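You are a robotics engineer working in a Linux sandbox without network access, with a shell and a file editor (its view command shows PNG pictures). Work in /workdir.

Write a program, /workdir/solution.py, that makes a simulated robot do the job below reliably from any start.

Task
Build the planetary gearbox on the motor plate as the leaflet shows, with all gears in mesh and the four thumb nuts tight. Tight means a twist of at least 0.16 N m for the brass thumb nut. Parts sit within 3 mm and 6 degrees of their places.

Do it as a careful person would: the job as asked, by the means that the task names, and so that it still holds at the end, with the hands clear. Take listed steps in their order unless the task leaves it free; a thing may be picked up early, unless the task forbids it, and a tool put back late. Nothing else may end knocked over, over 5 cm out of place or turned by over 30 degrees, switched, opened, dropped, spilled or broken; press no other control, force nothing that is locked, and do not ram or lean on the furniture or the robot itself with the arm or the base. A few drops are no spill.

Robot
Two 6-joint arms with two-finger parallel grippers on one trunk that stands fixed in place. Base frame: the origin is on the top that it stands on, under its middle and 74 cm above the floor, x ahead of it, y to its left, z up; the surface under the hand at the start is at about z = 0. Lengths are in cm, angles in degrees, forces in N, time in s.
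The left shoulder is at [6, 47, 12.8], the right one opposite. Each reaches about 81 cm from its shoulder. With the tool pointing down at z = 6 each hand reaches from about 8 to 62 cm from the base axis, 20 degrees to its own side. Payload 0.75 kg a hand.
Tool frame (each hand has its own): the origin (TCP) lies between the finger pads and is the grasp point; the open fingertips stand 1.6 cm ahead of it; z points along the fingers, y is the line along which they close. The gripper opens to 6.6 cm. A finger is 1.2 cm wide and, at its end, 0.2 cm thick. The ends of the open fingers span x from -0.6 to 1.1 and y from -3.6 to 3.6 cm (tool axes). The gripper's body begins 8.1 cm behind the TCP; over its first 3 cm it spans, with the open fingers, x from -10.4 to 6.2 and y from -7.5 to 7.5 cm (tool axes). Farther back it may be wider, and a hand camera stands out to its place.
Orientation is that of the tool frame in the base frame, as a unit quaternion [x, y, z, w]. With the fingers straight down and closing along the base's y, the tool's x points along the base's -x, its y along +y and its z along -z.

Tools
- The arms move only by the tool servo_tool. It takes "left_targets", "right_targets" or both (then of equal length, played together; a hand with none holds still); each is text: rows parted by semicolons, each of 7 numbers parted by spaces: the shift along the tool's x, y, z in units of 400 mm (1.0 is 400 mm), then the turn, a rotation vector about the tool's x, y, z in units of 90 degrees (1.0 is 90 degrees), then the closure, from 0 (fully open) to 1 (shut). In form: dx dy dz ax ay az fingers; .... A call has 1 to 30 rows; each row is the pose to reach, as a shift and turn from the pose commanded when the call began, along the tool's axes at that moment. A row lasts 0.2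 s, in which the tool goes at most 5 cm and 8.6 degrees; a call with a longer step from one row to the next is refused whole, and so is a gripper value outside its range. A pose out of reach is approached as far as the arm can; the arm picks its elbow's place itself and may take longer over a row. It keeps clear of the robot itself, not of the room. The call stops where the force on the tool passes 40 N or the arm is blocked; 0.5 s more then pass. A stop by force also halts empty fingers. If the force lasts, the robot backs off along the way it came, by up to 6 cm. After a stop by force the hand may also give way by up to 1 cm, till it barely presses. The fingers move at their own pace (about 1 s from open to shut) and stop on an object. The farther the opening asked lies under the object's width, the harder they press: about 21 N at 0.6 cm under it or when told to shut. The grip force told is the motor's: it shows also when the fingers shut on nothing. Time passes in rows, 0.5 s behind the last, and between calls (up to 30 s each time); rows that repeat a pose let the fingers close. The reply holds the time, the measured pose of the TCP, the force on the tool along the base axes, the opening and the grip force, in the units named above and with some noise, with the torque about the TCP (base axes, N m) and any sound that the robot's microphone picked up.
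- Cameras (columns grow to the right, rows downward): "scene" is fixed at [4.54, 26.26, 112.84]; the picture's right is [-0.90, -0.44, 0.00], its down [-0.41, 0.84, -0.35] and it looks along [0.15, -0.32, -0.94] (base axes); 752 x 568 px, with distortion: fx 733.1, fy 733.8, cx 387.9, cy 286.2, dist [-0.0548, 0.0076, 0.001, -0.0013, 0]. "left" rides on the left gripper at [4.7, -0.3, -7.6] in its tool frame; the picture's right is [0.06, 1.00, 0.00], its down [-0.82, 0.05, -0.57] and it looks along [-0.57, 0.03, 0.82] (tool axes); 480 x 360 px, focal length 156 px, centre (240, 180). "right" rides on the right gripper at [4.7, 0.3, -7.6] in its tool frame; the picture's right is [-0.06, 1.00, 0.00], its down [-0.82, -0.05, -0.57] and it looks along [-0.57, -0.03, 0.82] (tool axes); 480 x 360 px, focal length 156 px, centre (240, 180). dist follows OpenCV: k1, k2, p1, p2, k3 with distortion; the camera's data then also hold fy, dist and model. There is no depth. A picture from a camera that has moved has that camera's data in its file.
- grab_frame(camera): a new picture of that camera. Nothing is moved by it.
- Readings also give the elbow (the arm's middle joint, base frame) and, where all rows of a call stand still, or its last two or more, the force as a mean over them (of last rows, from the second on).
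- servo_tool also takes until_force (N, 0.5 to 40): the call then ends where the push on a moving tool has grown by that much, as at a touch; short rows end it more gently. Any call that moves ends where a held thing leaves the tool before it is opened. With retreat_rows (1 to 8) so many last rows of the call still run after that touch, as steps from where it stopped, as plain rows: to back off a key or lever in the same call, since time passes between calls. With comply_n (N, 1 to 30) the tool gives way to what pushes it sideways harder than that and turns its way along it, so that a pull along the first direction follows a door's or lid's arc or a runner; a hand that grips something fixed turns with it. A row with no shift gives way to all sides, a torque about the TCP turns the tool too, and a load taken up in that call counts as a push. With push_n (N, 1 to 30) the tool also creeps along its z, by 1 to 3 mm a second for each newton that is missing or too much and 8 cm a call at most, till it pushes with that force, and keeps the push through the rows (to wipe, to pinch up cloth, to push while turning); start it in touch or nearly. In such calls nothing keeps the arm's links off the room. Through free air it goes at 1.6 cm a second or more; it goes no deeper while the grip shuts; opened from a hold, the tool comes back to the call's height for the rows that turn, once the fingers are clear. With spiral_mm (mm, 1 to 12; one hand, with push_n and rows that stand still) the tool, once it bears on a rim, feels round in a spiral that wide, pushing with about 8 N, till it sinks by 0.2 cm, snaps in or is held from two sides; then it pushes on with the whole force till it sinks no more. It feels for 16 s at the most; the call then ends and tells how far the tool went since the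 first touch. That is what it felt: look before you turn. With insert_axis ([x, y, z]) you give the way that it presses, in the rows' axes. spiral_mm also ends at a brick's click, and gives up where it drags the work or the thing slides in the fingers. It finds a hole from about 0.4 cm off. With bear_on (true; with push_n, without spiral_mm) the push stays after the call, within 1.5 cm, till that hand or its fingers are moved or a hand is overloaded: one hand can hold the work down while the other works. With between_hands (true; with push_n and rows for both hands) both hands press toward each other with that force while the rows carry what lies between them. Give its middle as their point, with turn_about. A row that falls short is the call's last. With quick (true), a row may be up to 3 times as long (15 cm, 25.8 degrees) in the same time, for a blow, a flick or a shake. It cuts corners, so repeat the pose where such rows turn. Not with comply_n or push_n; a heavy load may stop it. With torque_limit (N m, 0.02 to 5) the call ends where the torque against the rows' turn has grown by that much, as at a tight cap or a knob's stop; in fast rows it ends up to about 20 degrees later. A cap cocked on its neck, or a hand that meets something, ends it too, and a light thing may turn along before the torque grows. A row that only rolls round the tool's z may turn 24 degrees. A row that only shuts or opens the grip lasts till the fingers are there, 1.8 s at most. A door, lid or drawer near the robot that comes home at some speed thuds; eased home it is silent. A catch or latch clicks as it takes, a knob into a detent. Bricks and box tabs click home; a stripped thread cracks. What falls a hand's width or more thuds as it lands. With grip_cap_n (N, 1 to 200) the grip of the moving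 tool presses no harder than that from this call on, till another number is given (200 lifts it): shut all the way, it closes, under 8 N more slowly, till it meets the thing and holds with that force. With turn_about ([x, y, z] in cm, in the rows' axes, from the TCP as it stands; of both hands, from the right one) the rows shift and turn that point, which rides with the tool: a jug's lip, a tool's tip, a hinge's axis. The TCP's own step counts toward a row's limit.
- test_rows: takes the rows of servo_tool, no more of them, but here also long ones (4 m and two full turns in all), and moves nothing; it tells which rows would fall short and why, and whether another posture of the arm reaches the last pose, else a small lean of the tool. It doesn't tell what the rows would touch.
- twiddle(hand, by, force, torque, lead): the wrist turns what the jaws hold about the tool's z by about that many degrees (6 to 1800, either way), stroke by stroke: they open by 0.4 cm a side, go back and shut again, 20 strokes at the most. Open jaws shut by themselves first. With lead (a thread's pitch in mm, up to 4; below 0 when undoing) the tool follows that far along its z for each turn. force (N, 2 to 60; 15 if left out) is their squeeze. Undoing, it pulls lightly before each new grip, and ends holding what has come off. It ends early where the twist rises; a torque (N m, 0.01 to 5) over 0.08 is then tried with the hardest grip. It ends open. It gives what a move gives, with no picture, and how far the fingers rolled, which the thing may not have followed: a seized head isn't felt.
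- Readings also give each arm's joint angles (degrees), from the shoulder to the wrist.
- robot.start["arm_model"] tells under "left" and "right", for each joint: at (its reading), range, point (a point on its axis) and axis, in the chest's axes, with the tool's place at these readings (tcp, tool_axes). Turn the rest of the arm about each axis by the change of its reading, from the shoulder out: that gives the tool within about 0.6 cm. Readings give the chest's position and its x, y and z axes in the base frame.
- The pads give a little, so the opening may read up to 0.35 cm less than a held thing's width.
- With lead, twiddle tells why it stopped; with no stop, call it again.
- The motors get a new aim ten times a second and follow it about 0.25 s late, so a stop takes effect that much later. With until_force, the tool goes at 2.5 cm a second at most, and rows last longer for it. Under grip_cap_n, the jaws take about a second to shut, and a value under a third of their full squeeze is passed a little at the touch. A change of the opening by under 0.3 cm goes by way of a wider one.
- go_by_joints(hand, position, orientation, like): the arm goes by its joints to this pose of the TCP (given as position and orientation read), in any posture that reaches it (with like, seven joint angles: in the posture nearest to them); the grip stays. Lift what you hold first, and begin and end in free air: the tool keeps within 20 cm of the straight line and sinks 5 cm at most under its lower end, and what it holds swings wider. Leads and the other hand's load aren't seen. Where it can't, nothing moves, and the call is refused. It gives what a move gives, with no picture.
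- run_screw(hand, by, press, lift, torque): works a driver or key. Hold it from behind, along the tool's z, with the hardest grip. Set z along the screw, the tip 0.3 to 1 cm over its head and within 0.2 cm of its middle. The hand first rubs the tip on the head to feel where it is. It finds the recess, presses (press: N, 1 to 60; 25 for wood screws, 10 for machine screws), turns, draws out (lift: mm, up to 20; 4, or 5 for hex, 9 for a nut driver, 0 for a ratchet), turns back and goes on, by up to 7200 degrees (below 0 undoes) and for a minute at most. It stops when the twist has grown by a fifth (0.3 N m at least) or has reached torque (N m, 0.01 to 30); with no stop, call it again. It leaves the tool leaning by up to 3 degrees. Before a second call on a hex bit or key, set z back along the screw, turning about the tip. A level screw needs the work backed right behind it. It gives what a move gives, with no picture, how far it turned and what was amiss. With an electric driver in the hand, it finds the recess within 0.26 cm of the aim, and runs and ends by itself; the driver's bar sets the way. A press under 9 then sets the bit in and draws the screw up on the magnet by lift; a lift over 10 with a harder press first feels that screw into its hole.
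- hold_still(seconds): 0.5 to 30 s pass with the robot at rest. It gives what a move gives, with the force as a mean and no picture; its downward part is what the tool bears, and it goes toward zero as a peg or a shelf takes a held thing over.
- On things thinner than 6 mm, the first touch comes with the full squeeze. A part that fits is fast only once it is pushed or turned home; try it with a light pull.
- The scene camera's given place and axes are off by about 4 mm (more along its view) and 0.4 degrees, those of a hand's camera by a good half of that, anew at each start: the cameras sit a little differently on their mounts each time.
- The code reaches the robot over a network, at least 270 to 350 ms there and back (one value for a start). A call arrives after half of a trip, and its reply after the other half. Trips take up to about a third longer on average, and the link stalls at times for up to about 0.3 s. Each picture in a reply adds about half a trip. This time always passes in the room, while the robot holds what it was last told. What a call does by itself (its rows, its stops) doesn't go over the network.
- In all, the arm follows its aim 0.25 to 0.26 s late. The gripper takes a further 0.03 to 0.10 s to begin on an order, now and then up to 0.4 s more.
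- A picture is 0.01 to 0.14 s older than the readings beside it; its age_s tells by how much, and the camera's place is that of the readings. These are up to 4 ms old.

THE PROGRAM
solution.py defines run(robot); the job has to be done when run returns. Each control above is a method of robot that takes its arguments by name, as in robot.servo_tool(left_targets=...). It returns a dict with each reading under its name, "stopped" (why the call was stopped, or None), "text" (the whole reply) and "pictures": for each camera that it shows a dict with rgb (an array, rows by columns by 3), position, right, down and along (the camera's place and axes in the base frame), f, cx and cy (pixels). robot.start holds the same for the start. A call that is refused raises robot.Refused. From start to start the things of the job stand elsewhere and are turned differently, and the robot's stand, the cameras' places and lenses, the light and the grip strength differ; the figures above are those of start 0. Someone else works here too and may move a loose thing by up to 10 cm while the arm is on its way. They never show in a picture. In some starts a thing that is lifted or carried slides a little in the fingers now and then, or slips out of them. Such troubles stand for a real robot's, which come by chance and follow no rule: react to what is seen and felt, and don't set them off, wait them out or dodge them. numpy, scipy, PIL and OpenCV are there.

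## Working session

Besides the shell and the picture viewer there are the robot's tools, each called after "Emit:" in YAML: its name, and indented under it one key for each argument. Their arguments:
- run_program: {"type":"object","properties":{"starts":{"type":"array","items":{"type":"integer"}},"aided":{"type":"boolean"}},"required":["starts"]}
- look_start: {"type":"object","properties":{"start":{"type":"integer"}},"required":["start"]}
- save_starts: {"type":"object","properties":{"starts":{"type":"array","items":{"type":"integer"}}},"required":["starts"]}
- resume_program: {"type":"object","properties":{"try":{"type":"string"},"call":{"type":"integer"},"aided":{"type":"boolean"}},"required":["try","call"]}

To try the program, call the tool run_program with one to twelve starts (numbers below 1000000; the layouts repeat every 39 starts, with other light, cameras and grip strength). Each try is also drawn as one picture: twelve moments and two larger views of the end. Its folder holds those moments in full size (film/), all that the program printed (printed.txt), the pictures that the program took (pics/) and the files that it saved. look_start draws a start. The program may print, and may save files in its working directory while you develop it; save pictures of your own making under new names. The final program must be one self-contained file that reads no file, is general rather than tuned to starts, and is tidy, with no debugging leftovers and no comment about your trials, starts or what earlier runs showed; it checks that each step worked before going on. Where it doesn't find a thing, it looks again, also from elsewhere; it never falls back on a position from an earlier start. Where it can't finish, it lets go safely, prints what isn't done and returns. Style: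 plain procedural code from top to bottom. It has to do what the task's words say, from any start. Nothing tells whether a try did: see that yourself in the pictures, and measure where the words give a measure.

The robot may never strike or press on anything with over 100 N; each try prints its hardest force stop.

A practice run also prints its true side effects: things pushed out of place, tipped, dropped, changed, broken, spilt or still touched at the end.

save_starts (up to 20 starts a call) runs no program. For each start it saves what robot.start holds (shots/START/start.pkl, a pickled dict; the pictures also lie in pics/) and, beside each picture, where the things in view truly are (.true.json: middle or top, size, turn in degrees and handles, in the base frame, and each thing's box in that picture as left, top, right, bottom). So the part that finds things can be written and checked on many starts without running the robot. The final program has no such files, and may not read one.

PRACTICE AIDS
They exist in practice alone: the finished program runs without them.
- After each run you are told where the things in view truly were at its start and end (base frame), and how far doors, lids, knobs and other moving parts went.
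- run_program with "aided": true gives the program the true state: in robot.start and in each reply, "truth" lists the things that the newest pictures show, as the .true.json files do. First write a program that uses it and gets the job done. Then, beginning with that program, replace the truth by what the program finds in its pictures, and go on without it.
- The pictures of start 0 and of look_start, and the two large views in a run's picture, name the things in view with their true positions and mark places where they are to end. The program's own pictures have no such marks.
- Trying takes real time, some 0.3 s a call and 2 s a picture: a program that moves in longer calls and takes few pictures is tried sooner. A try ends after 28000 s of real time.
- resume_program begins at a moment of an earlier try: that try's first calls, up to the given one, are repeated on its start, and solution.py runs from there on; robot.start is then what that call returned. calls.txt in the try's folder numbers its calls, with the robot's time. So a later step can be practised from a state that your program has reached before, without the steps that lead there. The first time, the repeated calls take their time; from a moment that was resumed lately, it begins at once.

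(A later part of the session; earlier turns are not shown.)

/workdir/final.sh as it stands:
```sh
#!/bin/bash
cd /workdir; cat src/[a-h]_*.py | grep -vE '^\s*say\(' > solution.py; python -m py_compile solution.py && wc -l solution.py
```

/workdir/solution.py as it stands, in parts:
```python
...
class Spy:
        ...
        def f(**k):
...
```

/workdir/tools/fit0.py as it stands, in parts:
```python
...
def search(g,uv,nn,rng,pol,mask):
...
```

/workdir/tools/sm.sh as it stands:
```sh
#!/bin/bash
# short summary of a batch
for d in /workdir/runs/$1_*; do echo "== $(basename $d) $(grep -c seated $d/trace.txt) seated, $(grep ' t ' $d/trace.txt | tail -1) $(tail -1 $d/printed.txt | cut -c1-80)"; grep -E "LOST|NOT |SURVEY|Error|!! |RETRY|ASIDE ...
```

Emit:
run_program:
  starts: [111,112,120,122,123,124,125,126,127,128,129,130]
  aided: true

```text
start 111: the program ran to its end; ended at 1321 s after 649 calls; force stops 0; side effects: none; picture: runs/044_start111/film.png
truly, at the start (base frame, cm): sun gear middle [8.4, -9.5, 1.7], turned 151.0 degrees; planet bearing middle [33.3, 3.2, 0.6], turned 57.0 degrees; planet gear middle [29.4, -5.1, 1.2], turned 176.0 degrees; pin spacer middle [21.6, -18.3, 1.3], turned 114.0 degrees; planet bearing middle [47.6, 16.7, 0.6], turned -92.0 degrees; planet gear middle [16.1, 15.6, 1.2], turned 2.0 degrees; pin spacer middle [42.4, -26.2, 1.3], turned -80.0 degrees; planet bearing middle [50.0, 4.1, 0.6], turned -101.0 degrees; planet gear middle [42.7, -1.1, 1.2], turned -42.0 degrees; pin spacer middle [9.7, 17.5, 1.3], turned -143.0 degrees; planet bearing middle [35.3, -8.1, 0.6], turned 32.0 degrees; planet gear middle [35.9, -20.7, 1.2], turned 70.0 degrees; pin spacer middle [46.8, -15.3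, 1.3], turned 30.0 degrees; ring gear middle [38.7, 33.3, 1.2], turned -93.0 degrees; cross brace middle [34.9, 57.5, 0.5], turned 138.0 degrees; brass thumb nut middle [14.5, 21.6, 0.9], turned -107.0 degrees
truly, at the end (base frame, cm): sun gear middle [33.5, 15.0, 7.6], turned 166.0 degrees; planet gear middle [30.8, 17.6, 7.1], turned -154.0 degrees; pin spacer middle [36.1, 17.7, 8.4], turned 146.0 degrees; planet gear middle [36.1, 12.4, 7.1], turned 25.0 degrees; planet gear middle [36.1, 17.6, 7.1], turned -104.0 degrees; planet gear middle [30.9, 12.4, 7.1], turned 54.0 degrees; ring gear middle [33.4, 15.0, 7.0], turned -142.0 degrees; cross brace middle [33.5, 15.0, 10.2], turned 45.0 degrees; brass thumb nut middle [36.1, 17.7, 11.5], turned -82.0 degrees; brass thumb nut middle [30.8, 17.7, 11.5], turned -85.0 degrees; brass thumb nut middle [30.8, 12.4, 11.5], turned 34.0 degrees; brass thumb nut middle [36.1, 12.4, 11.5], turned 99.0 degrees; clamp nut middle [27.0, -55.0, 8.4], turned -90.0 degrees; fan guard middle [27.0, -47.0, 6.2], turned -90.0 degrees; cooling fan middle [27.0, -47.0, 5.9], turned -90.0 degrees; clamp nut middle [27.0, -39.0, 8.4], turned -90.0 degrees
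The gearbox is built and its four nuts are tight.

start 112: the program ran to its end; ended at 1426 s after 693 calls; force stops 0; side effects: none; picture: runs/044_start112/film.png
truly, at the start (base frame, cm): sun gear middle [44.5, 7.2, 1.7], turned 67.0 degrees; planet bearing middle [39.4, -13.0, 0.6], turned -138.0 degrees; planet gear middle [40.8, -4.2, 1.2], turned 160.0 degrees; pin spacer middle [16.3, -5.5, 1.3], turned 60.0 degrees; planet bearing middle [16.7, -0.6, 0.6], turned 137.0 degrees; planet gear middle [6.5, -9.9, 1.2], turned 145.0 degrees; pin spacer middle [21.4, -17.5, 1.3], turned -10.0 degrees; planet bearing middle [41.6, 17.1, 0.6], turned 26.0 degrees; planet gear middle [30.7, -8.2, 1.2], turned -54.0 degrees; pin spacer middle [37.8, 9.3, 1.3], turned 147.0 degrees; planet bearing middle [24.2, -13.2, 0.6], turned -139.0 degrees; planet gear middle [33.8, -25.4, 1.2], turned 15.0 degrees; pin spacer middle [28.9, -1.7, 1.3], turned 134.0 degrees; ring gear middle [14.4, 29.7, 1.2], turned -31.0 degrees; cross brace middle [33.7, 27.3, 0.5], turned -7.0 degrees; brass thumb nut middle [18.8, 55.7, 0.9], turned -163.0 degrees
truly, at the end (base frame, cm): sun gear middle [28.5, 10.0, 7.6], turned 170.0 degrees; planet gear middle [31.1, 12.7, 7.1], turned 93.0 degrees; planet gear middle [31.2, 7.4, 7.1], turned 103.0 degrees; planet gear middle [25.9, 12.6, 7.1], turned -56.0 degrees; pin spacer middle [31.2, 12.6, 8.4], turned -86.0 degrees; planet gear middle [25.9, 7.3, 7.1], turned 34.0 degrees; ring gear middle [28.5, 10.0, 7.0], turned -30.0 degrees; cross brace middle [28.5, 10.0, 10.2], turned -45.0 degrees; brass thumb nut middle [31.1, 12.7, 11.5], turned 67.0 degrees; brass thumb nut middle [31.1, 7.4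, 11.5], turned 171.0 degrees; brass thumb nut middle [25.8, 12.7, 11.5], turned 69.0 degrees; brass thumb nut middle [25.8, 7.4, 11.5], turned -178.0 degrees; clamp nut middle [22.0, -44.0, 8.4], turned -90.0 degrees; fan guard middle [22.0, -52.0, 6.2], turned -90.0 degrees; cooling fan middle [22.0, -52.0, 5.9], turned -90.0 degrees; clamp nut middle [22.0, -60.0, 8.4], turned -90.0 degrees
The gearbox is built and its four nuts are tight.

start 120: the program ran to its end; ended at 1285 s after 625 calls; force stops 0; side effects: none; picture: runs/044_start120/film.png
truly, at the start (base frame, cm): sun gear middle [14.5, -9.7, 1.7], turned 154.0 degrees; planet bearing middle [23.4, -40.4, 0.6], turned 128.0 degrees; planet gear middle [19.2, 19.0, 1.2], turned -21.0 degrees; pin spacer middle [21.2, -11.0, 1.3], turned -40.0 degrees; planet bearing middle [57.9, -24.2, 0.6], turned 146.0 degrees; planet gear middle [10.1, 5.3, 1.2], turned -61.0 degrees; pin spacer middle [34.0, -23.1, 1.3], turned 74.0 degrees; planet bearing middle [23.9, -22.4, 0.6], turned -38.0 degrees; planet gear middle [-0.3, -19.2, 1.2], turned 115.0 degrees; pin spacer middle [38.9, -20.9, 1.3], turned -151.0 degrees; planet bearing middle [42.9, -25.0, 0.6], turned 166.0 degrees; planet gear middle [31.7, -16.0, 1.2], turned 92.0 degrees; pin spacer middle [6.7, -21.0, 1.3], turned -4.0 degrees; ring gear middle [24.1, 33.5, 1.2], turned 0.0 degrees; cross brace middle [41.0, 0.1, 0.5], turned -12.0 degrees; brass thumb nut middle [7.1, 33.9, 0.9], turned 50.0 degrees
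truly, at the end (base frame, cm): sun gear middle [28.5, 5.0, 7.6], turned 161.0 degrees; planet gear middle [31.2, 2.4, 7.1], turned -13.0 degrees; planet gear middle [31.1, 7.7, 7.1], turned -20.0 degrees; planet gear middle [25.9, 7.6, 7.1], turned 130.0 degrees; pin spacer middle [31.1, 7.7, 8.4], turned -134.0 degrees; planet gear middle [25.9, 2.4, 7.1], turned 77.0 degrees; ring gear middle [28.4, 5.0, 7.0], turned -35.0 degrees; cross brace middle [28.5, 5.0, 10.2], turned 45.0 degrees; brass thumb nut middle [25.8, 2.3, 11.5], turned 108.0 degrees; brass thumb nut middle [31.2, 7.7, 11.5], turned -51.0 degrees; brass thumb nut middle [31.2, 2.3, 11.5], turned 165.0 degrees; brass thumb nut middle [25.8, 7.7, 11.5], turned 136.0 degrees; clamp nut middle [22.0, -49.0, 8.4], turned -90.0 degrees; fan guard middle [22.0, -57.0, 6.2], turned -90.0 degrees; cooling fan middle [22.0, -57.0, 5.9], turned -90.0 degrees; fan deck middle [22.0, -57.0, 4.8], turned -90.0 degrees
The gearbox is built and its four nuts are tight.

start 122: the program ran to its end; ended at 1163 s after 578 calls; force stops 0; side effects: none; picture: runs/044_start122/film.png
truly, at the start (base frame, cm): sun gear middle [35.4, -18.3, 1.7], turned -172.0 degrees; planet bearing middle [47.1, -11.3, 0.6], turned -115.0 degrees; planet gear middle [44.3, -36.1, 1.2], turned -99.0 degrees; pin spacer middle [25.4, -12.8, 1.3], turned -55.0 degrees; planet bearing middle [44.8, -27.5, 0.6], turned 134.0 degrees; planet gear middle [27.2, -22.3, 1.2], turned -1.0 degrees; pin spacer middle [36.7, -31.2, 1.3], turned 161.0 degrees; planet bearing middle [33.9, -35.9, 0.6], turned -59.0 degrees; planet gear middle [19.2, -12.5, 1.2], turned 118.0 degrees; pin spacer middle [48.8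, -21.6, 1.3], turned 63.0 degrees; planet bearing middle [30.0, -29.7, 0.6], turned -64.0 degrees; planet gear middle [45.9, 2.5, 1.2], turned -118.0 degrees; pin spacer middle [47.0, -17.7, 1.3], turned 116.0 degrees; ring gear middle [22.5, 19.9, 1.2], turned -50.0 degrees; cross brace middle [39.4, 35.6, 0.5], turned -178.0 degrees; brass thumb nut middle [10.8, 33.4, 0.9], turned -144.0 degrees
truly, at the end (base frame, cm): sun gear middle [33.5, 0.0, 7.6], turned -136.0 degrees; planet gear middle [30.8, 2.6, 7.1], turned -12.0 degrees; pin spacer middle [36.1, -2.7, 8.4], turned -89.0 degrees; planet gear middle [36.1, -2.6, 7.1], turned 83.0 degrees; planet gear middle [30.9, -2.6, 7.1], turned 96.0 degrees; pin spacer middle [30.8, 2.7, 8.4], turned 152.0 degrees; planet gear middle [36.1, 2.6, 7.1], turned 115.0 degrees; ring gear middle [33.4, -0.1, 7.0], turned -67.0 degrees; cross brace middle [33.5, 0.0, 10.2], turned 135.0 degrees; brass thumb nut middle [36.2, 2.7, 11.5], turned -169.0 degrees; brass thumb nut middle [30.8, -2.7, 11.5], turned 161.0 degrees; brass thumb nut middle [36.2, -2.7, 11.5], turned 129.0 degrees; brass thumb nut middle [30.8, 2.7, 11.5], turned 105.0 degrees; clamp nut middle [27.0, -54.0, 8.4], turned -90.0 degrees; fan guard middle [27.0, -62.0, 6.2], turned -90.0 degrees; cooling fan middle [27.0, -62.0, 5.9], turned -90.0 degrees
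The gearbox is built and its four nuts are tight.

start 123: the program ran to its end; ended at 1281 s after 617 calls; force stops 0; side effects: none; picture: runs/044_start123/film.png
truly, at the start (base frame, cm): sun gear middle [42.7, -14.7, 1.7], turned 109.0 degrees; planet bearing middle [18.2, 7.2, 0.6], turned 112.0 degrees; planet gear middle [0.0, -16.8, 1.2], turned 83.0 degrees; pin spacer middle [9.0, -16.4, 1.3], turned 144.0 degrees; planet bearing middle [16.6, -3.2, 0.6], turned 174.0 degrees; planet gear middle [19.4, -10.0, 1.2], turned 9.0 degrees; pin spacer middle [17.6, 0.4, 1.3], turned -147.0 degrees; planet bearing middle [40.4, -0.8, 0.6], turned 69.0 degrees; planet gear middle [31.6, -19.1, 1.2], turned -30.0 degrees; pin spacer middle [52.8, -20.5, 1.3], turned 75.0 degrees; planet bearing middle [25.8, -34.2, 0.6], turned -74.0 degrees; planet gear middle [17.2, -26.1, 1.2], turned 25.0 degrees; pin spacer middle [34.8, -34.6, 1.3], turned 38.0 degrees; ring gear middle [19.2, 22.8, 1.2], turned 92.0 degrees; cross brace middle [36.4, 27.2, 0.5], turned -57.0 degrees; brass thumb nut middle [21.4, 35.4, 0.9], turned 152.0 degrees
truly, at the end (base frame, cm): sun gear middle [28.5, 5.0, 7.6], turned 170.0 degrees; planet gear middle [31.1, 7.7, 7.1], turned 73.0 degrees; planet gear middle [25.9, 7.6, 7.1], turned 2.0 degrees; planet gear middle [31.2, 2.4, 7.1], turned 66.0 degrees; planet gear middle [25.9, 2.4, 7.1], turned -6.0 degrees; ring gear middle [28.6, 5.1, 7.0], turned 83.0 degrees; cross brace middle [28.5, 5.0, 10.2], turned -135.0 degrees; brass thumb nut middle [25.8, 7.7, 11.5], turned 152.0 degrees; brass thumb nut middle [25.8, 2.4, 11.5], turned -98.0 degrees; brass thumb nut middle [31.2, 2.4, 11.5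], turned -127.0 degrees; brass thumb nut middle [31.1, 7.7, 11.5], turned -143.0 degrees; clamp nut middle [22.0, -49.0, 8.4], turned -90.0 degrees; fan guard middle [22.0, -57.0, 6.2], turned -90.0 degrees; cooling fan middle [22.0, -57.0, 5.9], turned -90.0 degrees; fan deck middle [22.0, -57.0, 4.8], turned -90.0 degrees; clamp nut middle [22.0, -65.0, 8.4], turned -90.0 degrees
The gearbox is built and its four nuts are tight.

start 124: the program ran to its end; ended at 1266 s after 647 calls; force stops 0; side effects: none; picture: runs/044_start124/film.png
truly, at the start (base frame, cm): sun gear middle [27.2, -14.1, 1.7], turned -97.0 degrees; planet bearing middle [43.0, -5.6, 0.6], turned -101.0 degrees; planet gear middle [46.8, 9.1, 1.2], turned -13.0 degrees; pin spacer middle [24.5, -19.1, 1.3], turned 10.0 degrees; planet bearing middle [28.7, 1.3, 0.6], turned 140.0 degrees; planet gear middle [53.5, -15.3, 1.2], turned -29.0 degrees; pin spacer middle [20.8, 3.8, 1.3], turned 177.0 degrees; planet bearing middle [47.4, -3.5, 0.6], turned -129.0 degrees; planet gear middle [40.2, -23.5, 1.2], turned -84.0 degrees; pin spacer middle [22.8, 9.3, 1.3], turned -142.0 degrees; planet bearing middle [16.5, 6.0, 0.6], turned -60.0 degrees; planet gear middle [11.8, -8.8, 1.2], turned 9.0 degrees; pin spacer middle [23.2, -1.5, 1.3], turned -40.0 degrees; ring gear middle [10.0, 20.6, 1.2], turned -137.0 degrees; cross brace middle [41.8, 34.2, 0.5], turned 14.0 degrees; brass thumb nut middle [58.1, 39.4, 0.9], turned -133.0 degrees
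truly, at the end (base frame, cm): sun gear middle [33.5, 15.0, 7.6], turned -75.0 degrees; planet gear middle [30.8, 17.6, 7.1], turned -12.0 degrees; planet gear middle [36.0, 17.7, 7.1], turned -22.0 degrees; pin spacer middle [36.2, 17.7, 8.4], turned -158.0 degrees; planet gear middle [30.9, 12.4, 7.1], turned -85.0 degrees; planet gear middle [36.2, 12.5, 7.1], turned 46.0 degrees; ring gear middle [33.4, 15.0, 7.0], turned -126.0 degrees; cross brace middle [33.5, 15.0, 10.2], turned -45.0 degrees; brass thumb nut middle [36.2, 17.7, 11.5], turned 78.0 degrees; brass thumb nut middle [36.2, 12.3, 11.5], turned 5.0 degrees; brass thumb nut middle [30.8, 12.3, 11.5], turned 114.0 degrees; brass thumb nut middle [30.8, 17.7, 11.5], turned -154.0 degrees; clamp nut middle [27.0, -55.0, 8.4], turned -90.0 degrees; fan guard middle [27.0, -47.0, 6.2], turned -90.0 degrees; cooling fan middle [27.0, -47.0, 5.9], turned -90.0 degrees; clamp nut middle [27.0, -39.0, 8.4], turned -90.0 degrees
The gearbox is built and its four nuts are tight.

start 125: the program ran to its end; ended at 1338 s after 662 calls; force stops 0; side effects: none; picture: runs/044_start125/film.png
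truly, at the start (base frame, cm): sun gear middle [28.6, -16.3, 1.7], turned -12.0 degrees; planet bearing middle [32.6, -25.5, 0.6], turned 52.0 degrees; planet gear middle [39.4, -11.1, 1.2], turned 180.0 degrees; pin spacer middle [41.4, -28.6, 1.3], turned 158.0 degrees; planet bearing middle [38.4, -17.3, 0.6], turned 16.0 degrees; planet gear middle [47.8, 14.4, 1.2], turned 83.0 degrees; pin spacer middle [8.6, -15.9, 1.3], turned 152.0 degrees; planet bearing middle [24.0, -24.9, 0.6], turned 15.0 degrees; planet gear middle [11.8, -27.4, 1.2], turned -27.0 degrees; pin spacer middle [41.6, -35.9, 1.3], turned -115.0 degrees; planet bearing middle [34.1, -17.4, 0.6], turned 112.0 degrees; planet gear middle [47.6, -3.7, 1.2], turned 173.0 degrees; pin spacer middle [49.3, 8.2, 1.3], turned -173.0 degrees; ring gear middle [30.1, 27.8, 1.2], turned -103.0 degrees; cross brace middle [15.4, 5.3, 0.5], turned 177.0 degrees; brass thumb nut middle [16.4, 23.4, 0.9], turned 71.0 degrees
truly, at the end (base frame, cm): sun gear middle [33.5, 5.0, 7.6], turned 32.0 degrees; planet gear middle [36.1, 2.4, 7.1], turned -124.0 degrees; planet gear middle [30.9, 7.6, 7.1], turned 175.0 degrees; planet gear middle [30.9, 2.4, 7.1], turned -57.0 degrees; pin spacer middle [36.1, 7.6, 8.4], turned -69.0 degrees; planet gear middle [36.1, 7.7, 7.1], turned 87.0 degrees; ring gear middle [33.4, 5.1, 7.0], turned -145.0 degrees; cross brace middle [33.5, 5.1, 10.2], turned 135.0 degrees; brass thumb nut middle [30.8, 7.7, 11.5], turned 97.0 degrees; brass thumb nut middle [30.8, 2.4, 11.5], turned -144.0 degrees; brass thumb nut middle [36.2, 2.4, 11.5], turned -176.0 degrees; brass thumb nut middle [36.1, 7.7, 11.5], turned 179.0 degrees; clamp nut middle [27.0, -49.0, 8.4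], turned -90.0 degrees; fan guard middle [27.0, -57.0, 6.2], turned -90.0 degrees; cooling fan middle [27.0, -57.0, 5.9], turned -90.0 degrees; fan deck middle [27.0, -57.0, 4.8], turned -90.0 degrees
The gearbox is built and its four nuts are tight.

start 126: the program ran to its end; ended at 1228 s after 603 calls; force stops 0; side effects: none; picture: runs/044_start126/film.png
truly, at the start (base frame, cm): sun gear middle [47.4, -8.3, 1.7], turned -10.0 degrees; planet bearing middle [22.6, -7.7, 0.6], turned 107.0 degrees; planet gear middle [16.4, -12.1, 1.2], turned 117.0 degrees; pin spacer middle [37.5, -24.2, 1.3], turned 135.0 degrees; planet bearing middle [36.6, -38.6, 0.6], turned -54.0 degrees; planet gear middle [5.6, -20.5, 1.2], turned -110.0 degrees; pin spacer middle [15.8, 3.7, 1.3], turned -3.0 degrees; planet bearing middle [47.2, 1.7, 0.6], turned 178.0 degrees; planet gear middle [42.7, -16.2, 1.2], turned -89.0 degrees; pin spacer middle [41.6, -27.0, 1.3], turned 115.0 degrees; planet bearing middle [26.8, -17.0, 0.6], turned 98.0 degrees; planet gear middle [22.5, -29.5, 1.2], turned 122.0 degrees; pin spacer middle [33.4, -14.3, 1.3], turned -68.0 degrees; ring gear middle [17.4, 21.2, 1.2], turned 167.0 degrees; cross brace middle [42.6, 21.6, 0.5], turned -97.0 degrees; brass thumb nut middle [14.8, 37.0, 0.9], turned -46.0 degrees
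truly, at the end (base frame, cm): sun gear middle [33.5, 0.0, 7.6], turned -94.0 degrees; planet gear middle [30.9, 2.6, 7.1], turned 137.0 degrees; planet gear middle [36.2, -2.6, 7.1], turned 142.0 degrees; planet gear middle [36.1, 2.7, 7.1], turned -91.0 degrees; planet gear middle [30.9, -2.6, 7.1], turned 129.0 degrees; ring gear middle [33.5, 0.1, 7.0], turned 156.0 degrees; cross brace middle [33.5, 0.0, 10.2], turned -135.0 degrees; brass thumb nut middle [36.2, -2.6, 11.5], turned -32.0 degrees; brass thumb nut middle [36.2, 2.7, 11.5], turned 59.0 degrees; brass thumb nut middle [30.8, -2.6, 11.5], turned -48.0 degrees; brass thumb nut middle [30.8, 2.7, 11.5], turned -97.0 degrees; clamp nut middle [27.0, -54.0, 8.4], turned -90.0 degrees; fan guard middle [27.0, -62.0, 6.2], turned -90.0 degrees; cooling fan middle [27.0, -62.0, 5.9], turned -90.0 degrees; burnt stepper driver middle [23.5, -44.5, 1.2], turned -76.0 degrees; fan deck middle [27.0, -62.0, 4.8], turned -90.0 degrees
The gearbox is built and its four nuts are tight.

start 127: the program ran to its end; ended at 1223 s after 610 calls; force stops 0; side effects: none; picture: runs/044_start127/film.png
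truly, at the start (base frame, cm): sun gear middle [40.5, -35.1, 1.7], turned -33.0 degrees; planet bearing middle [14.2, -29.6, 0.6], turned -120.0 degrees; planet gear middle [17.1, -10.8, 1.2], turned -86.0 degrees; pin spacer middle [15.7, -33.7, 1.3], turned -37.0 degrees; planet bearing middle [19.2, -3.2, 0.6], turned -26.0 degrees; planet gear middle [25.8, -46.2, 1.2], turned -175.0 degrees; pin spacer middle [47.1, -38.2, 1.3], turned -157.0 degrees; planet bearing middle [34.2, -44.8, 0.6], turned 106.0 degrees; planet gear middle [39.6, -26.9, 1.2], turned -129.0 degrees; pin spacer middle [31.8, -35.6, 1.3], turned -6.0 degrees; planet bearing middle [23.1, -23.0, 0.6], turned 139.0 degrees; planet gear middle [48.7, -16.9, 1.2], turned 52.0 degrees; pin spacer middle [31.0, -23.2, 1.3], turned -132.0 degrees; ring gear middle [52.5, 24.9, 1.2], turned -173.0 degrees; cross brace middle [35.6, 7.5, 0.5], turned 75.0 degrees; brass thumb nut middle [25.7, 4.4, 0.9], turned -145.0 degrees
truly, at the end (base frame, cm): sun gear middle [33.5, -10.0, 7.6], turned 21.0 degrees; planet gear middle [36.2, -7.4, 7.1], turned -112.0 degrees; planet gear middle [30.9, -7.3, 7.1], turned -61.0 degrees; planet gear middle [30.9, -12.7, 7.1], turned -103.0 degrees; planet gear middle [36.1, -12.7, 7.1], turned 156.0 degrees; ring gear middle [33.4, -10.0, 7.0], turned -139.0 degrees; cross brace middle [33.4, -10.0, 10.2], turned -45.0 degrees; brass thumb nut middle [30.8, -12.7, 11.5], turned -162.0 degrees; brass thumb nut middle [30.8, -7.3, 11.5], turned -6.0 degrees; brass thumb nut middle [36.2, -12.7, 11.5], turned -166.0 degrees; brass thumb nut middle [36.2, -7.3, 11.5], turned 127.0 degrees; clamp nut middle [27.0, -64.0, 8.4], turned -90.0 degrees; burnt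 stepper driver middle [23.5, -54.5, 1.2], turned -76.0 degrees; gear motor middle [23.5, 44.0, 0.9], turned -70.0 degrees; teal kit box right lid wing middle [30.7, 54.6, 0.2], turned to 0.0 degrees (shut 90.0, open 0.0); teal kit box right back ear middle [22.0, 53.6, 0.2], turned to 0.0 degrees (shut 90.0, open 0.0)
truly, parts that move: teal kit box right lid wing turns from 90 (shut) to 0 (open) degrees: 0 at the start, 0 to 0 on the way, 0 at the end; teal kit box right back ear turns from 90 (shut) to 0 (open) degrees: 0 at the start, 0 to 0 on the way, 0 at the end
The gearbox is built and its four nuts are tight.

start 128: the program ran to its end; ended at 1238 s after 603 calls; force stops 0; side effects: none; picture: runs/044_start128/film.png
truly, at the start (base frame, cm): sun gear middle [40.0, 3.4, 1.7], turned 16.0 degrees; planet bearing middle [22.0, -16.4, 0.6], turned 168.0 degrees; planet gear middle [0.5, -14.9, 1.2], turned -137.0 degrees; pin spacer middle [45.6, -27.6, 1.3], turned 110.0 degrees; planet bearing middle [13.8, -29.6, 0.6], turned -136.0 degrees; planet gear middle [14.8, 11.9, 1.2], turned 47.0 degrees; pin spacer middle [47.7, -24.5, 1.3], turned -172.0 degrees; planet bearing middle [6.8, 12.1, 0.6], turned 166.0 degrees; planet gear middle [39.6, -31.9, 1.2], turned -45.0 degrees; pin spacer middle [32.3, -5.1, 1.3], turned 1.0 degrees; planet bearing middle [8.7, -3.3, 0.6], turned -172.0 degrees; planet gear middle [41.1, 16.5, 1.2], turned -108.0 degrees; pin spacer middle [36.8, -1.4, 1.3], turned -112.0 degrees; ring gear middle [29.1, 32.2, 1.2], turned -86.0 degrees; cross brace middle [46.8, 48.9, 0.5], turned 150.0 degrees; brass thumb nut middle [26.1, 53.5, 0.9], turned 78.0 degrees
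truly, at the end (base frame, cm): sun gear middle [28.5, 10.0, 7.6], turned -17.0 degrees; planet gear middle [31.1, 12.7, 7.1], turned -142.0 degrees; planet gear middle [31.1, 7.4, 7.1], turned 67.0 degrees; planet gear middle [25.9, 7.4, 7.1], turned -24.0 degrees; pin spacer middle [31.2, 12.6, 8.4], turned 8.0 degrees; planet gear middle [25.8, 12.6, 7.1], turned -151.0 degrees; ring gear middle [28.5, 10.0, 7.0], turned -126.0 degrees; cross brace middle [28.5, 10.1, 10.2], turned 45.0 degrees; brass thumb nut middle [25.8, 12.7, 11.5], turned 35.0 degrees; brass thumb nut middle [31.1, 7.4, 11.5], turned 53.0 degrees; brass thumb nut middle [25.8, 7.4, 11.5], turned 148.0 degrees; brass thumb nut middle [31.1, 12.7, 11.5], turned -81.0 degrees; clamp nut middle [22.0, -44.0, 8.4], turned -90.0 degrees; fan guard middle [22.0, -52.0, 6.2], turned -90.0 degrees; cooling fan middle [22.0, -52.0, 5.9], turned -90.0 degrees; clamp nut middle [22.0, -60.0, 8.4], turned -90.0 degrees
The gearbox is built and its four nuts are tight.

start 129: the program ran to its end; ended at 1414 s after 685 calls; force stops 0; side effects: none; picture: runs/044_start129/film.png
truly, at the start (base frame, cm): sun gear middle [45.7, -13.7, 1.7], turned 161.0 degrees; planet bearing middle [19.7, -4.5, 0.6], turned -104.0 degrees; planet gear middle [36.0, -50.4, 1.2], turned 20.0 degrees; pin spacer middle [50.2, -43.9, 1.3], turned -97.0 degrees; planet bearing middle [47.5, -21.6, 0.6], turned 112.0 degrees; planet gear middle [46.7, -32.2, 1.2], turned -27.0 degrees; pin spacer middle [27.4, -23.6, 1.3], turned -156.0 degrees; planet bearing middle [20.0, -13.8, 0.6], turned -68.0 degrees; planet gear middle [41.7, 5.8, 1.2], turned -158.0 degrees; pin spacer middle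 [39.4, -20.8, 1.3], turned -167.0 degrees; planet bearing middle [21.0, -32.4, 0.6], turned 5.0 degrees; planet gear middle [37.9, -27.2, 1.2], turned -179.0 degrees; pin spacer middle [36.3, -34.1, 1.3], turned 85.0 degrees; ring gear middle [15.3, 6.3, 1.2], turned 175.0 degrees; cross brace middle [35.9, 20.1, 0.5], turned 61.0 degrees; brass thumb nut middle [12.5, 26.6, 0.9], turned -95.0 degrees
truly, at the end (base frame, cm): sun gear middle [33.5, -10.0, 7.6], turned -171.0 degrees; planet gear middle [36.1, -7.3, 7.1], turned 79.0 degrees; planet gear middle [30.8, -7.4, 7.1], turned 109.0 degrees; planet gear middle [36.1, -12.6, 7.1], turned -109.0 degrees; planet gear middle [30.9, -12.7, 7.1], turned -178.0 degrees; ring gear middle [33.6, -10.0, 7.0], turned -170.0 degrees; cross brace middle [33.5, -10.0, 10.2], turned 45.0 degrees; brass thumb nut middle [30.8, -7.3, 11.5], turned -106.0 degrees; brass thumb nut middle [36.2, -12.7, 11.5], turned -99.0 degrees; brass thumb nut middle [36.2, -7.3, 11.5], turned -144.0 degrees; brass thumb nut middle [30.8, -12.7, 11.5], turned 35.0 degrees; clamp nut middle [27.0, -64.0, 8.4], turned -90.0 degrees; burnt stepper driver middle [23.5, -54.5, 1.2], turned -76.0 degrees; gear motor middle [23.5, 44.0, 0.9], turned -70.0 degrees; teal kit box right lid wing middle [30.7, 54.6, 0.2], turned to 0.0 degrees (shut 90.0, open 0.0); teal kit box right back ear middle [22.0, 53.6, 0.2], turned to 0.0 degrees (shut 90.0, open 0.0)
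truly, parts that move: teal kit box right lid wing turns from 90 (shut) to 0 (open) degrees: 0 at the start, 0 to 0 on the way, 0 at the end; teal kit box right back ear turns from 90 (shut) to 0 (open) degrees: 0 at the start, 0 to 0 on the way, 0 at the end
The gearbox is built and its four nuts are tight.

start 130: the program ran to its end; ended at 1278 s after 613 calls; force stops 0; side effects: none; picture: runs/044_start130/film.png
truly, at the start (base frame, cm): sun gear middle [47.9, -0.6, 1.7], turned 106.0 degrees; planet bearing middle [41.6, -31.1, 0.6], turned -10.0 degrees; planet gear middle [46.2, -12.1, 1.2], turned 176.0 degrees; pin spacer middle [42.3, -23.4, 1.3], turned -34.0 degrees; planet bearing middle [28.9, -22.7, 0.6], turned -168.0 degrees; planet gear middle [8.6, -13.8, 1.2], turned 141.0 degrees; pin spacer middle [50.7, -18.5, 1.3], turned -119.0 degrees; planet bearing middle [45.1, -18.5, 0.6], turned 85.0 degrees; planet gear middle [27.8, -15.2, 1.2], turned -167.0 degrees; pin spacer middle [49.8, -27.0, 1.3], turned -100.0 degrees; planet bearing middle [23.9, -27.3, 0.6], turned -147.0 degrees; planet gear middle [46.8, 7.9, 1.2], turned 60.0 degrees; pin spacer middle [39.4, -17.7, 1.3], turned 145.0 degrees; ring gear middle [19.1, 13.2, 1.2], turned -11.0 degrees; cross brace middle [37.9, 24.8, 0.5], turned -60.0 degrees; brass thumb nut middle [3.1, 17.2, 0.9], turned -154.0 degrees
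truly, at the end (base frame, cm): sun gear middle [33.5, 0.0, 7.6], turned 132.0 degrees; planet gear middle [36.2, -2.6, 7.1], turned -111.0 degrees; planet gear middle [36.0, 2.7, 7.1], turned 42.0 degrees; planet gear middle [30.9, -2.7, 7.1], turned 179.0 degrees; planet gear middle [30.9, 2.7, 7.1], turned 61.0 degrees; ring gear middle [33.4, 0.0, 7.0], turned 33.0 degrees; cross brace middle [33.5, 0.0, 10.2], turned -135.0 degrees; brass thumb nut middle [30.8, -2.6, 11.5], turned -147.0 degrees; brass thumb nut middle [36.2, -2.6, 11.5], turned 143.0 degrees; brass thumb nut middle [36.2, 2.7, 11.5], turned -75.0 degrees; brass thumb nut middle [30.8, 2.7, 11.5], turned -126.0 degrees; clamp nut middle [27.0, -54.0, 8.4], turned -90.0 degrees; fan guard middle [27.0, -62.0, 6.2], turned -90.0 degrees; cooling fan middle [27.0, -62.0, 5.9], turned -90.0 degrees; burnt stepper driver middle [23.5, -44.5, 1.2], turned -76.0 degrees; fan deck middle [27.0, -62.0, 4.8], turned -90.0 degrees
The gearbox is built and its four nuts are tight.
```

```bash
cd /workdir && tools/sm.sh 044 140 10; for d in runs/044_*; do echo -n "$(basename $d): "; awk '/MOVE/{k=$3} /seated/ && (k=="spacer"||k=="bearing"){printf "%s:%s%s ", substr(k,1,2), ($3=="False"?"F":""), $NF}' $d/trace.txt; echo; done
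```

```text
== 044_start111 19 seated,  593 t 1185.3 The gearbox is built and its four nuts are tight.
 385    NOT THERE
== 044_start112 19 seated,  636 t 1288.0 The gearbox is built and its four nuts are tight.
 161    NOT THERE
 341    NOT THERE
 361    NOT THERE
 369 SURVEY
 415    NOT THERE
 424    NOT THERE
 434    NOT THERE
== 044_start120 21 seated,  567 t 1148.2 The gearbox is built and its four nuts are tight.
  75    NOT THERE
 152    RETRY bearing True 0.7700292382208642 0.24112644692727914
 159    RETRY bearing False None 0.22
 559 !!  None {'left hand out of reach, approached as far as the arm can': 'row 15 (row 15: joint 5 at its end (1 is at the shoulder); short
 561 !!  None {'left hand out of reach, approached as far as the arm can': 'row 2 (row 2: joint 5 at its end (1 is at the shoulder); short b
== 044_start122 19 seated,  522 t 1026.0 The gearbox is built and its four nuts are tight.
 236    CAUGHT 3.46
== 044_start123 19 seated,  562 t 1140.3 The gearbox is built and its four nuts are tight.
== 044_start124 19 seated,  590 t 1135.4 The gearbox is built and its four nuts are tight.
  87    NOT THERE
== 044_start125 19 seated,  606 t 1204.5 The gearbox is built and its four nuts are tight.
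 281 ASIDE
 421    NOT HELD 0.0
== 044_start126 19 seated,  544 t 1084.5 The gearbox is built and its four nuts are tight.
== 044_start127 19 seated,  556 t 1087.7 The gearbox is built and its four nuts are tight.
 243    NOT HELD 1.25
 251    NOT HELD 0.0
== 044_start128 19 seated,  546 t 1101.4 The gearbox is built and its four nuts are tight.
 299    NOT THERE
== 044_start129 19 seated,  627 t 1271.0 The gearbox is built and its four nuts are tight.
 190    CAUGHT 3.34
 333    NOT THERE
 485    NOT HELD 0.0
== 044_start130 19 seated,  559 t 1139.4 The gearbox is built and its four nuts are tight.
 232    NOT THERE
 260    NOT HELD 1.25
 269    NOT HELD 1.25
044_start111: be:6.0 be:6.0 be:6.0 be:6.0 sp:7.1 sp:7.1 sp:7.1 sp:7.1 
044_start112: be:6.0 be:6.0 be:6.0 be:6.0 sp:7.1 sp:7.1 sp:7.1 sp:7.1 
044_start120: be:6.0 be:6.0 be:6.0 be:6.0 be:6.0 be:6.0 sp:7.1 sp:7.1 sp:7.1 sp:7.1 
044_start122: be:6.0 be:6.0 be:6.0 be:6.0 sp:7.1 sp:7.1 sp:7.1 sp:7.1 
044_start123: be:6.0 be:6.0 be:6.0 be:6.0 sp:7.1 sp:7.1 sp:7.1 sp:7.1 
044_start124: be:6.0 be:6.0 be:6.0 be:6.0 sp:7.1 sp:7.1 sp:7.1 sp:7.1 
044_start125: be:6.0 be:6.0 be:6.0 be:6.0 sp:7.1 sp:7.1 sp:7.1 sp:7.1 
044_start126: be:6.0 be:6.0 be:6.0 be:6.0 sp:7.1 sp:7.1 sp:7.1 sp:7.1 
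044_start127: be:6.0 be:6.0 be:6.0 be:6.0 sp:7.1 sp:7.0 sp:7.1 sp:7.1 
044_start128: be:6.0 be:6.0 be:6.0 be:6.0 sp:7.1 sp:7.1 sp:7.1 sp:7.1 
044_start129: be:6.0 be:6.0 be:6.0 be:6.0 sp:7.1 sp:7.1 sp:7.1 sp:7.1 
044_start130: be:6.0 be:6.0 be:6.0 be:6.0 sp:7.1 sp:7.1 sp:7.1 sp:7.1 
```

```bash
cd /workdir && s(){ echo "== $1"; awk -v a=$2 -v b=$3 '$1>=a && $1<=b' runs/044_start$1/trace.txt | grep -v "rests\|  plate " | cut -c1-150; }; s 120 136 170; s 127 236 262; s 130 250 280
```

```text
== 120
 137    locate [ 23.91 -40.37   0.01] 50.5 1.0 64 64 by [-0.01 -0.02  0.15]
 137    miss [0.08 0.02 0.12]
 140    held [ 0.2   0.29  0.    0.   -0.01 -0.02] 1.0 2.05
 143    held [ 0.25  0.4  -0.    0.   -0.02 -0.1 ] 0.96 2.05
 145    held [ 0.06  0.44 -0.    0.   -0.02 -0.07] 0.94 2.05
 145    above [-0.11 -0.08  6.69] TRUE [25.7, 7.5] yaw -103.0 tilt 1 z 12.6
 146    worked [ 0.01 -0.01  4.89] 5.16 [-0.4, -5.0, -3.2]
 147    worked [-0.   -0.    4.22] 4.46 [-1.5, -5.3, -2.9]
 149    down [-0.03  0.01  0.24] [2.8, 11.2, 0.3] TRUE [25.8, 7.6] yaw -103.0 tilt 1 z 6.1
 152    seated [ 0.03 -0.02  0.77] 0.77 TRUE [25.8, 7.6] yaw -104.0 tilt 0 z 6.0
 152    RETRY bearing True 0.7700292382208642 0.24112644692727914
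 155    held [ 0.07  0.06 -0.    0.04 -0.03 -0.04] 0.39 2.01
 159    seated [ 0.03  0.02 -0.01] 0.36 TRUE [25.8, 7.7] yaw 11.0 tilt 0 z 6.0
 159    RETRY bearing False None 0.22
 162    held [ 0.01 -0.04  0.    0.03 -0.   -0.01] 0.5 2.05
 164    held [ 0.06  0.38  0.    0.01 -0.02 -0.06] 0.9 2.05
 164    above [-0.06 -0.07  6.6 ] TRUE [25.8, 7.6] yaw 11.0 tilt 0 z 12.4
 165    worked [-0.03 -0.05  4.72] 5.16 [-1.2, -2.7, -1.0]
 166    worked [-0.   -0.02  3.85] 4.46 [-1.0, -5.5, -1.8]
 168    down [-0.01  0.08  0.15] [2.8, 9.2, 1.5] TRUE [25.8, 7.7] yaw 12.0 tilt 1 z 5.9
== 127
 236    seated [ 0.05  0.03 -0.03] 0.76 TRUE [36.2, -12.7] yaw 154.0 tilt 0 z 6.0
 236 t 408.3
 236 MOVE ring [53.14 24.82] left (-10, -1) 0 1.9 0 TRUE [52.5, 24.9] yaw -173.0 tilt 0 z 0.0
 240    locate [53.03 24.81 -0.11] 289.8 1.0 84 120 by [-0.11 -0.01 -0.11]
 242    locate [53.05 24.8  -0.09] 289.8 0.98 52 120 by [ 0.03 -0.01  0.02]
 242    miss [0.07 0.1  0.15]
 243    NOT HELD 1.25
 245 t 427.4
 245 MOVE ring [53.03 24.81] left (20, -1) 0 3.3 0 TRUE [52.3, 24.8] yaw -173.0 tilt 0 z 0.0
 247    locate [52.93 24.73 -0.07] 319.7 0.97 89 120 by [-0.1  -0.08 -0.07]
 249    locate [52.93 24.73 -0.06] 319.7 0.83 48 120 by [ 0.01 -0.    0.01]
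 249    miss [0.18 0.02 0.06]
 251    NOT HELD 0.0
 253 t 440.4
 253 MOVE ring [52.93 24.73] left (20, 1) 0 4.5 0 TRUE [51.7, 25.1] yaw -168.0 tilt 0 z 0.0
 255    locate [52.27 25.06 -0.13] -25.4 0.99 72 120 by [-0.65  0.33 -0.13]
 257    locate [52.25 25.07 -0.13] -25.4 0.98 41 120 by [-0.02  0.01  0.01]
 259    locate [52.25 25.07 -0.12] -25.4 1.0 40 120 by [-0. -0.  0.]
 261    locate [52.24 25.05 -0.14] -25.4 1.0 39 120 by [-0.   -0.02 -0.01]
 261    miss [0.1  0.07 0.03]
== 130
 250    down [-0.02 -0.03  0.13] [-2.7, -4.1, 5.0] TRUE [36.2, 2.7] yaw 45.0 tilt 0 z 5.9
 253    seated [-0.03 -0.02  0.07] 0.8 TRUE [36.2, 2.7] yaw 45.0 tilt 0 z 6.0
 253 t 457.9
 253 MOVE ring [19.35 13.31] left (0, -1) 0 0.1 0 TRUE [19.1, 13.2] yaw -11.0 tilt 0 z 0.0
 257    locate [19.24 13.01 -0.16] 276.6 0.98 87 120 by [-0.1  -0.3  -0.16]
 259    locate [19.27 13.05 -0.13] 276.6 0.92 49 120 by [0.03 0.04 0.03]
 259    miss [0.02 0.06 0.11]
 260    NOT HELD 1.25
 262 t 478.7
 262 MOVE ring [19.24 13.01] right (0, 1) 0 1.2 0 TRUE [19.0, 13.1] yaw -11.0 tilt 0 z 0.0
 266    locate [19.29 13.27 -0.2 ] 126.3 0.95 86 120 by [ 0.04  0.27 -0.2 ]
 268    locate [19.3  13.25 -0.15] 126.3 0.98 46 120 by [ 0.02 -0.02  0.05]
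 268    miss [0.07 0.19 0.16]
 269    NOT HELD 1.25
 271 t 500.8
 271 MOVE ring [19.29 13.27] left (0, 1) 0 2.2 0 TRUE [18.7, 12.8] yaw -13.0 tilt 0 z 0.0
 275    locate [18.86 12.87 -0.13] -53.5 0.95 85 120 by [-0.43 -0.4  -0.13]
 277    locate [18.78 12.92 -0.12] -53.5 0.85 41 120 by [-0.07  0.05  0.02]
 277    miss [0.12 0.11 0.05]
 280    held [-0.78 -0.56  0.   -0.11 -0.03 -0.09] 0.97 0.76
```

```bash
cd /workdir && s(){ echo "== $1"; awk -v a=$2 -v b=$3 '$1>=a && $1<=b' runs/044_start$1/trace.txt | grep -v "rests\|  plate \|held \[" | cut -c1-150; }; s 125 245 283; s 125 412 424; s 129 476 487; s 112 335 450 | grep -E "MOVE|NOT|SURVEY|locate"
```

```text
== 125
 245    worked [ 0.01 -0.1   0.56] 0.85 [-1.8, -2.2, -1.0]
 247    down [-0.04 -0.05  0.15] [4.6, 7.5, 1.1] TRUE [36.1, 2.3] yaw -122.0 tilt 1 z 5.9
 250    seated [-0.   -0.11  0.01] 0.7 TRUE [36.1, 2.3] yaw -122.0 tilt 0 z 6.0
 250 t 459.2
 250 MOVE planet [47.35 -4.23] left (20, 0) 0 2.6 0 TRUE [47.6, -3.7] yaw 173.0 tilt 0 z 0.0
 255    locate [47.14 -4.21 -0.02] 316.0 0.9 80 80 by [-0.21  0.02 -0.02]
 257    locate [47.12 -4.18 -0.03] 316.0 0.91 80 80 by [-0.02  0.03 -0.01]
 257    miss [0.06 0.08 0.01]
 265    above [0.06 0.3  2.17] TRUE [36.0, 7.7] yaw 90.0 tilt 1 z 7.6
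 266    worked [ 0.25 -0.02  1.54] 0.85 [-0.5, 0.9, 11.2]
 268    above [-0.15  0.16  2.19] TRUE [35.8, 7.6] yaw 90.0 tilt 2 z 7.6
 269    worked [0.06 0.02 1.54] 0.85 [-0.8, 0.8, 11.3]
 271    above [0.04 0.23 2.18] TRUE [36.0, 7.6] yaw 95.0 tilt 1 z 7.7
 272    worked [0.01 0.03 1.53] 0.85 [0.2, 0.8, 9.6]
 274    above [0.04 0.11 2.34] TRUE [36.0, 7.5] yaw 85.0 tilt 2 z 7.7
 275    worked [0.03 0.05 1.53] 0.85 [1.2, 0.9, 13.8]
 277    above [0.02 0.24 2.19] TRUE [36.0, 7.5] yaw 100.0 tilt 1 z 7.7
 278    worked [0.04 0.01 1.54] 0.85 [-0.2, 2.7, 11.0]
 280    above [ 0.03 -0.11  2.37] TRUE [36.0, 7.3] yaw 90.0 tilt 2 z 7.8
 281    worked [-0.1  -0.01  1.51] 0.85 [-0.2, 1.9, 10.0]
 281 ASIDE
 281    put [39. 39.  0.] 0.0
== 125
 412    seated True TRUE [36.1, 7.6] yaw -69.0 tilt 0 z 7.1
 412 t 761.8
 412 MOVE brace [15.05  5.16] left (0, 0) 0 0.1 0 TRUE [15.4, 5.3] yaw 177.0 tilt 0 z 0.0
 417    locate [15.05  5.06 -0.07] 266.8 0.93 152 156 by [ 0.   -0.1  -0.07]
 419    locate [15.03  5.06 -0.1 ] 266.8 0.9 144 156 by [-0.02 -0.   -0.03]
 419    miss [0.11 0.17 0.04]
 421    NOT HELD 0.0
 423 t 785.7
 423 MOVE brace [15.05  5.06] left (10, 0) 0 1.6 0 TRUE [15.5, 5.4] yaw 177.0 tilt 0 z 0.0
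== 129
 476 t 917.7
 476 MOVE nut [17.99  0.04] right (0, 0) 0 0.1 0 TRUE [12.5, 26.6] yaw -95.0 tilt 0 z 0.0
 481    locate [18.13  0.17 -0.09] 74.3 0.76 120 120 by [ 0.13  0.12 -0.09]
 483    locate [18.14  0.13 -0.02] 74.3 0.79 120 120 by [ 0.01 -0.04  0.07]
 483    miss [0.06 0.05 0.  ]
 485    NOT HELD 0.0
 487 t 941.8
 487 MOVE nut [18.13  0.17] right (0, 0) 0 2.1 0 TRUE [12.5, 26.6] yaw -95.0 tilt 0 z 0.0
 339 MOVE spacer [ 18.45 -34.19] right (0, 0) [array([18., -6.,  0.])] 4.5 0 TRUE [25.8, 7.3] yaw 9.0 tilt 0 z 7.1
 341    locate [ 18.38 -33.75   0.02] 75.9 0.36 72 72 by [-0.06  0.44  0.02]
 341    NOT THERE
 348 MOVE spacer [38.73 11.03] left (10, 0) 0 3.3 0 TRUE [37.8, 9.3] yaw 147.0 tilt 0 z 0.0
 352    locate [37.94  9.71 -0.41] 177.3 0.62 72 72 by [-0.8  -1.33 -0.41]
 359 MOVE spacer [38.11  9.74] left (20, 0) 0 5.8 0 TRUE [37.8, 9.3] yaw 147.0 tilt 0 z 0.0
 361    locate [39.19  9.83 -0.13] 175.8 0.26 72 72 by [ 1.08  0.09 -0.13]
 361    NOT THERE
 369 SURVEY
 413 MOVE spacer [36.89 55.21] left (0, 0) 0 2.0 0 TRUE [25.8, 12.7] yaw 158.0 tilt 0 z 7.1
 415    locate [38.41 54.24  0.05] 359.9 0.06 72 72 by [ 1.51 -0.97  0.05]
 415    NOT THERE
 422 MOVE spacer [20.02 61.92] left (-20, 0) 0 4.0 0 TRUE [25.8, 12.7] yaw 158.0 tilt 0 z 7.1
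 424    locate [19.35 61.21  0.07] 316.8 0.27 48 48 by [-0.67 -0.72  0.07]
 424    NOT THERE
 431 MOVE spacer [ 18.95 -34.15] right (-10, 0) [array([15., -6.,  0.])] 6.7 0 TRUE [25.8, 7.3] yaw 9.0 tilt 0 z 7.1
 434    locate [ 17.93 -33.89  -0.22] 59.8 0.43 72 72 by [-1.03  0.26 -0.22]
 434    NOT THERE
 441 MOVE spacer [38.62 10.63] left (10, 0) 0 9.4 0 TRUE [37.8, 9.3] yaw 147.0 tilt 0 z 0.0
 445    locate [37.95  9.73 -0.42] 176.9 0.65 72 72 by [-0.67 -0.9  -0.42]
 447    locate [38.08  9.77 -0.09] 176.9 0.64 72 72 by [-0.05  0.01 -0.07]
```

```bash
cd /workdir && cp -r src src_044 && ./final.sh && awk 'length>120' solution.py | wc -l && awk 'length>130' solution.py | wc -l; python -m pyflakes solution.py 2>&1 | head; cat > tools/lint.py <<'E'
import ast,re,collections
s=open('/workdir/solution.py').read(); t=ast.parse(s)
loads=collections.Counter(n.id for n in ast.walk(t) if isinstance(n,ast.Name) and isinstance(n.ctx,ast.Load))
for n in t.body:
    names=[n.name] if isinstance(n,ast.FunctionDef) else [x.id for x in ast.walk(n) if isinstance(x,ast.Name) and isinstance(x.ctx,ast.Store)] if isinstance(n,ast.Assign) else []
    for a in names:
        if not loads[a] and a!='run': print('unused global',a)
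    if isinstance(n,ast.FunctionDef):
        st={x.id for x in ast.walk(n) if isinstance(x,ast.Name) and isinstance(x.ctx,ast.Store)}|{a.arg for x in ast.walk(n) if isinstance(x,ast.arguments) for a in x.args}
        ld={x.id for x in ast.walk(n) if isinstance(x,ast.Name) and isinstance(x.ctx,ast.Load)}
        if st-ld-{'_'}: print(n.name,'unused',st-ld-{'_'})
        shadow=st&{f.name for f in t.body if isinstance(f,ast.FunctionDef)}
        if shadow: print(n.name,'shadows',shadow)
keys=collections.Counter(re.findall(r"'([a-z][a-z ]+)'",s))
print('keys once',[k for k,v in keys.items() if v==1 and not re.search(r'\b%s='%k,s)])
print('long',[i+1 for i,l in enumerate(s.split('\n')) if len(l)>120])
E
python tools/lint.py; grep -ih "sound\|crack\|thud" runs/04[34]_*/trace.txt | cut -c1-150 | sort | uniq -c | head -5
```

```text
1783 solution.py
59
14
python3.13: No module named pyflakes
inverse shadows {'span'}
joint_errors shadows {'roll'}
seat_camera unused {'camera'}
best_match shadows {'span'}
learn_wood shadows {'grid'}
radius_of unused {'z'}
likely_spots shadows {'span'}
best_lie shadows {'span'}
stray_pose unused {'score'}
count_left unused {'index'}
keys once ['down', 'along', 'point', 'chest position', 'stopped', 'out of reach', 'rgb', 'cx', 'cy', 'fy', 's view where the arm', 's edges lie on the picture', 'ij', 's frame the gearbox doesn', 's pose in the part', 't there as listed or isn', 's axis along the plate', 'torque']
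long [32, 36, 185, 191, 238, 251, 267, 299, 394, 557, 559, 597, 609, 612, 655, 659, 664, 672, 673, 702, 728, 792, 810, 811, 828, 855, 859, 866, 868, 879, 895, 911, 952, 954, 1027, 1056, 1062, 1080, 1118, 1122, 1139, 1148, 1206, 1270, 1271, 1287, 1291, 1304, 1316, 1327, 1395, 1397, 1430, 1457, 1470, 1516, 1553, 1617, 1629]
```

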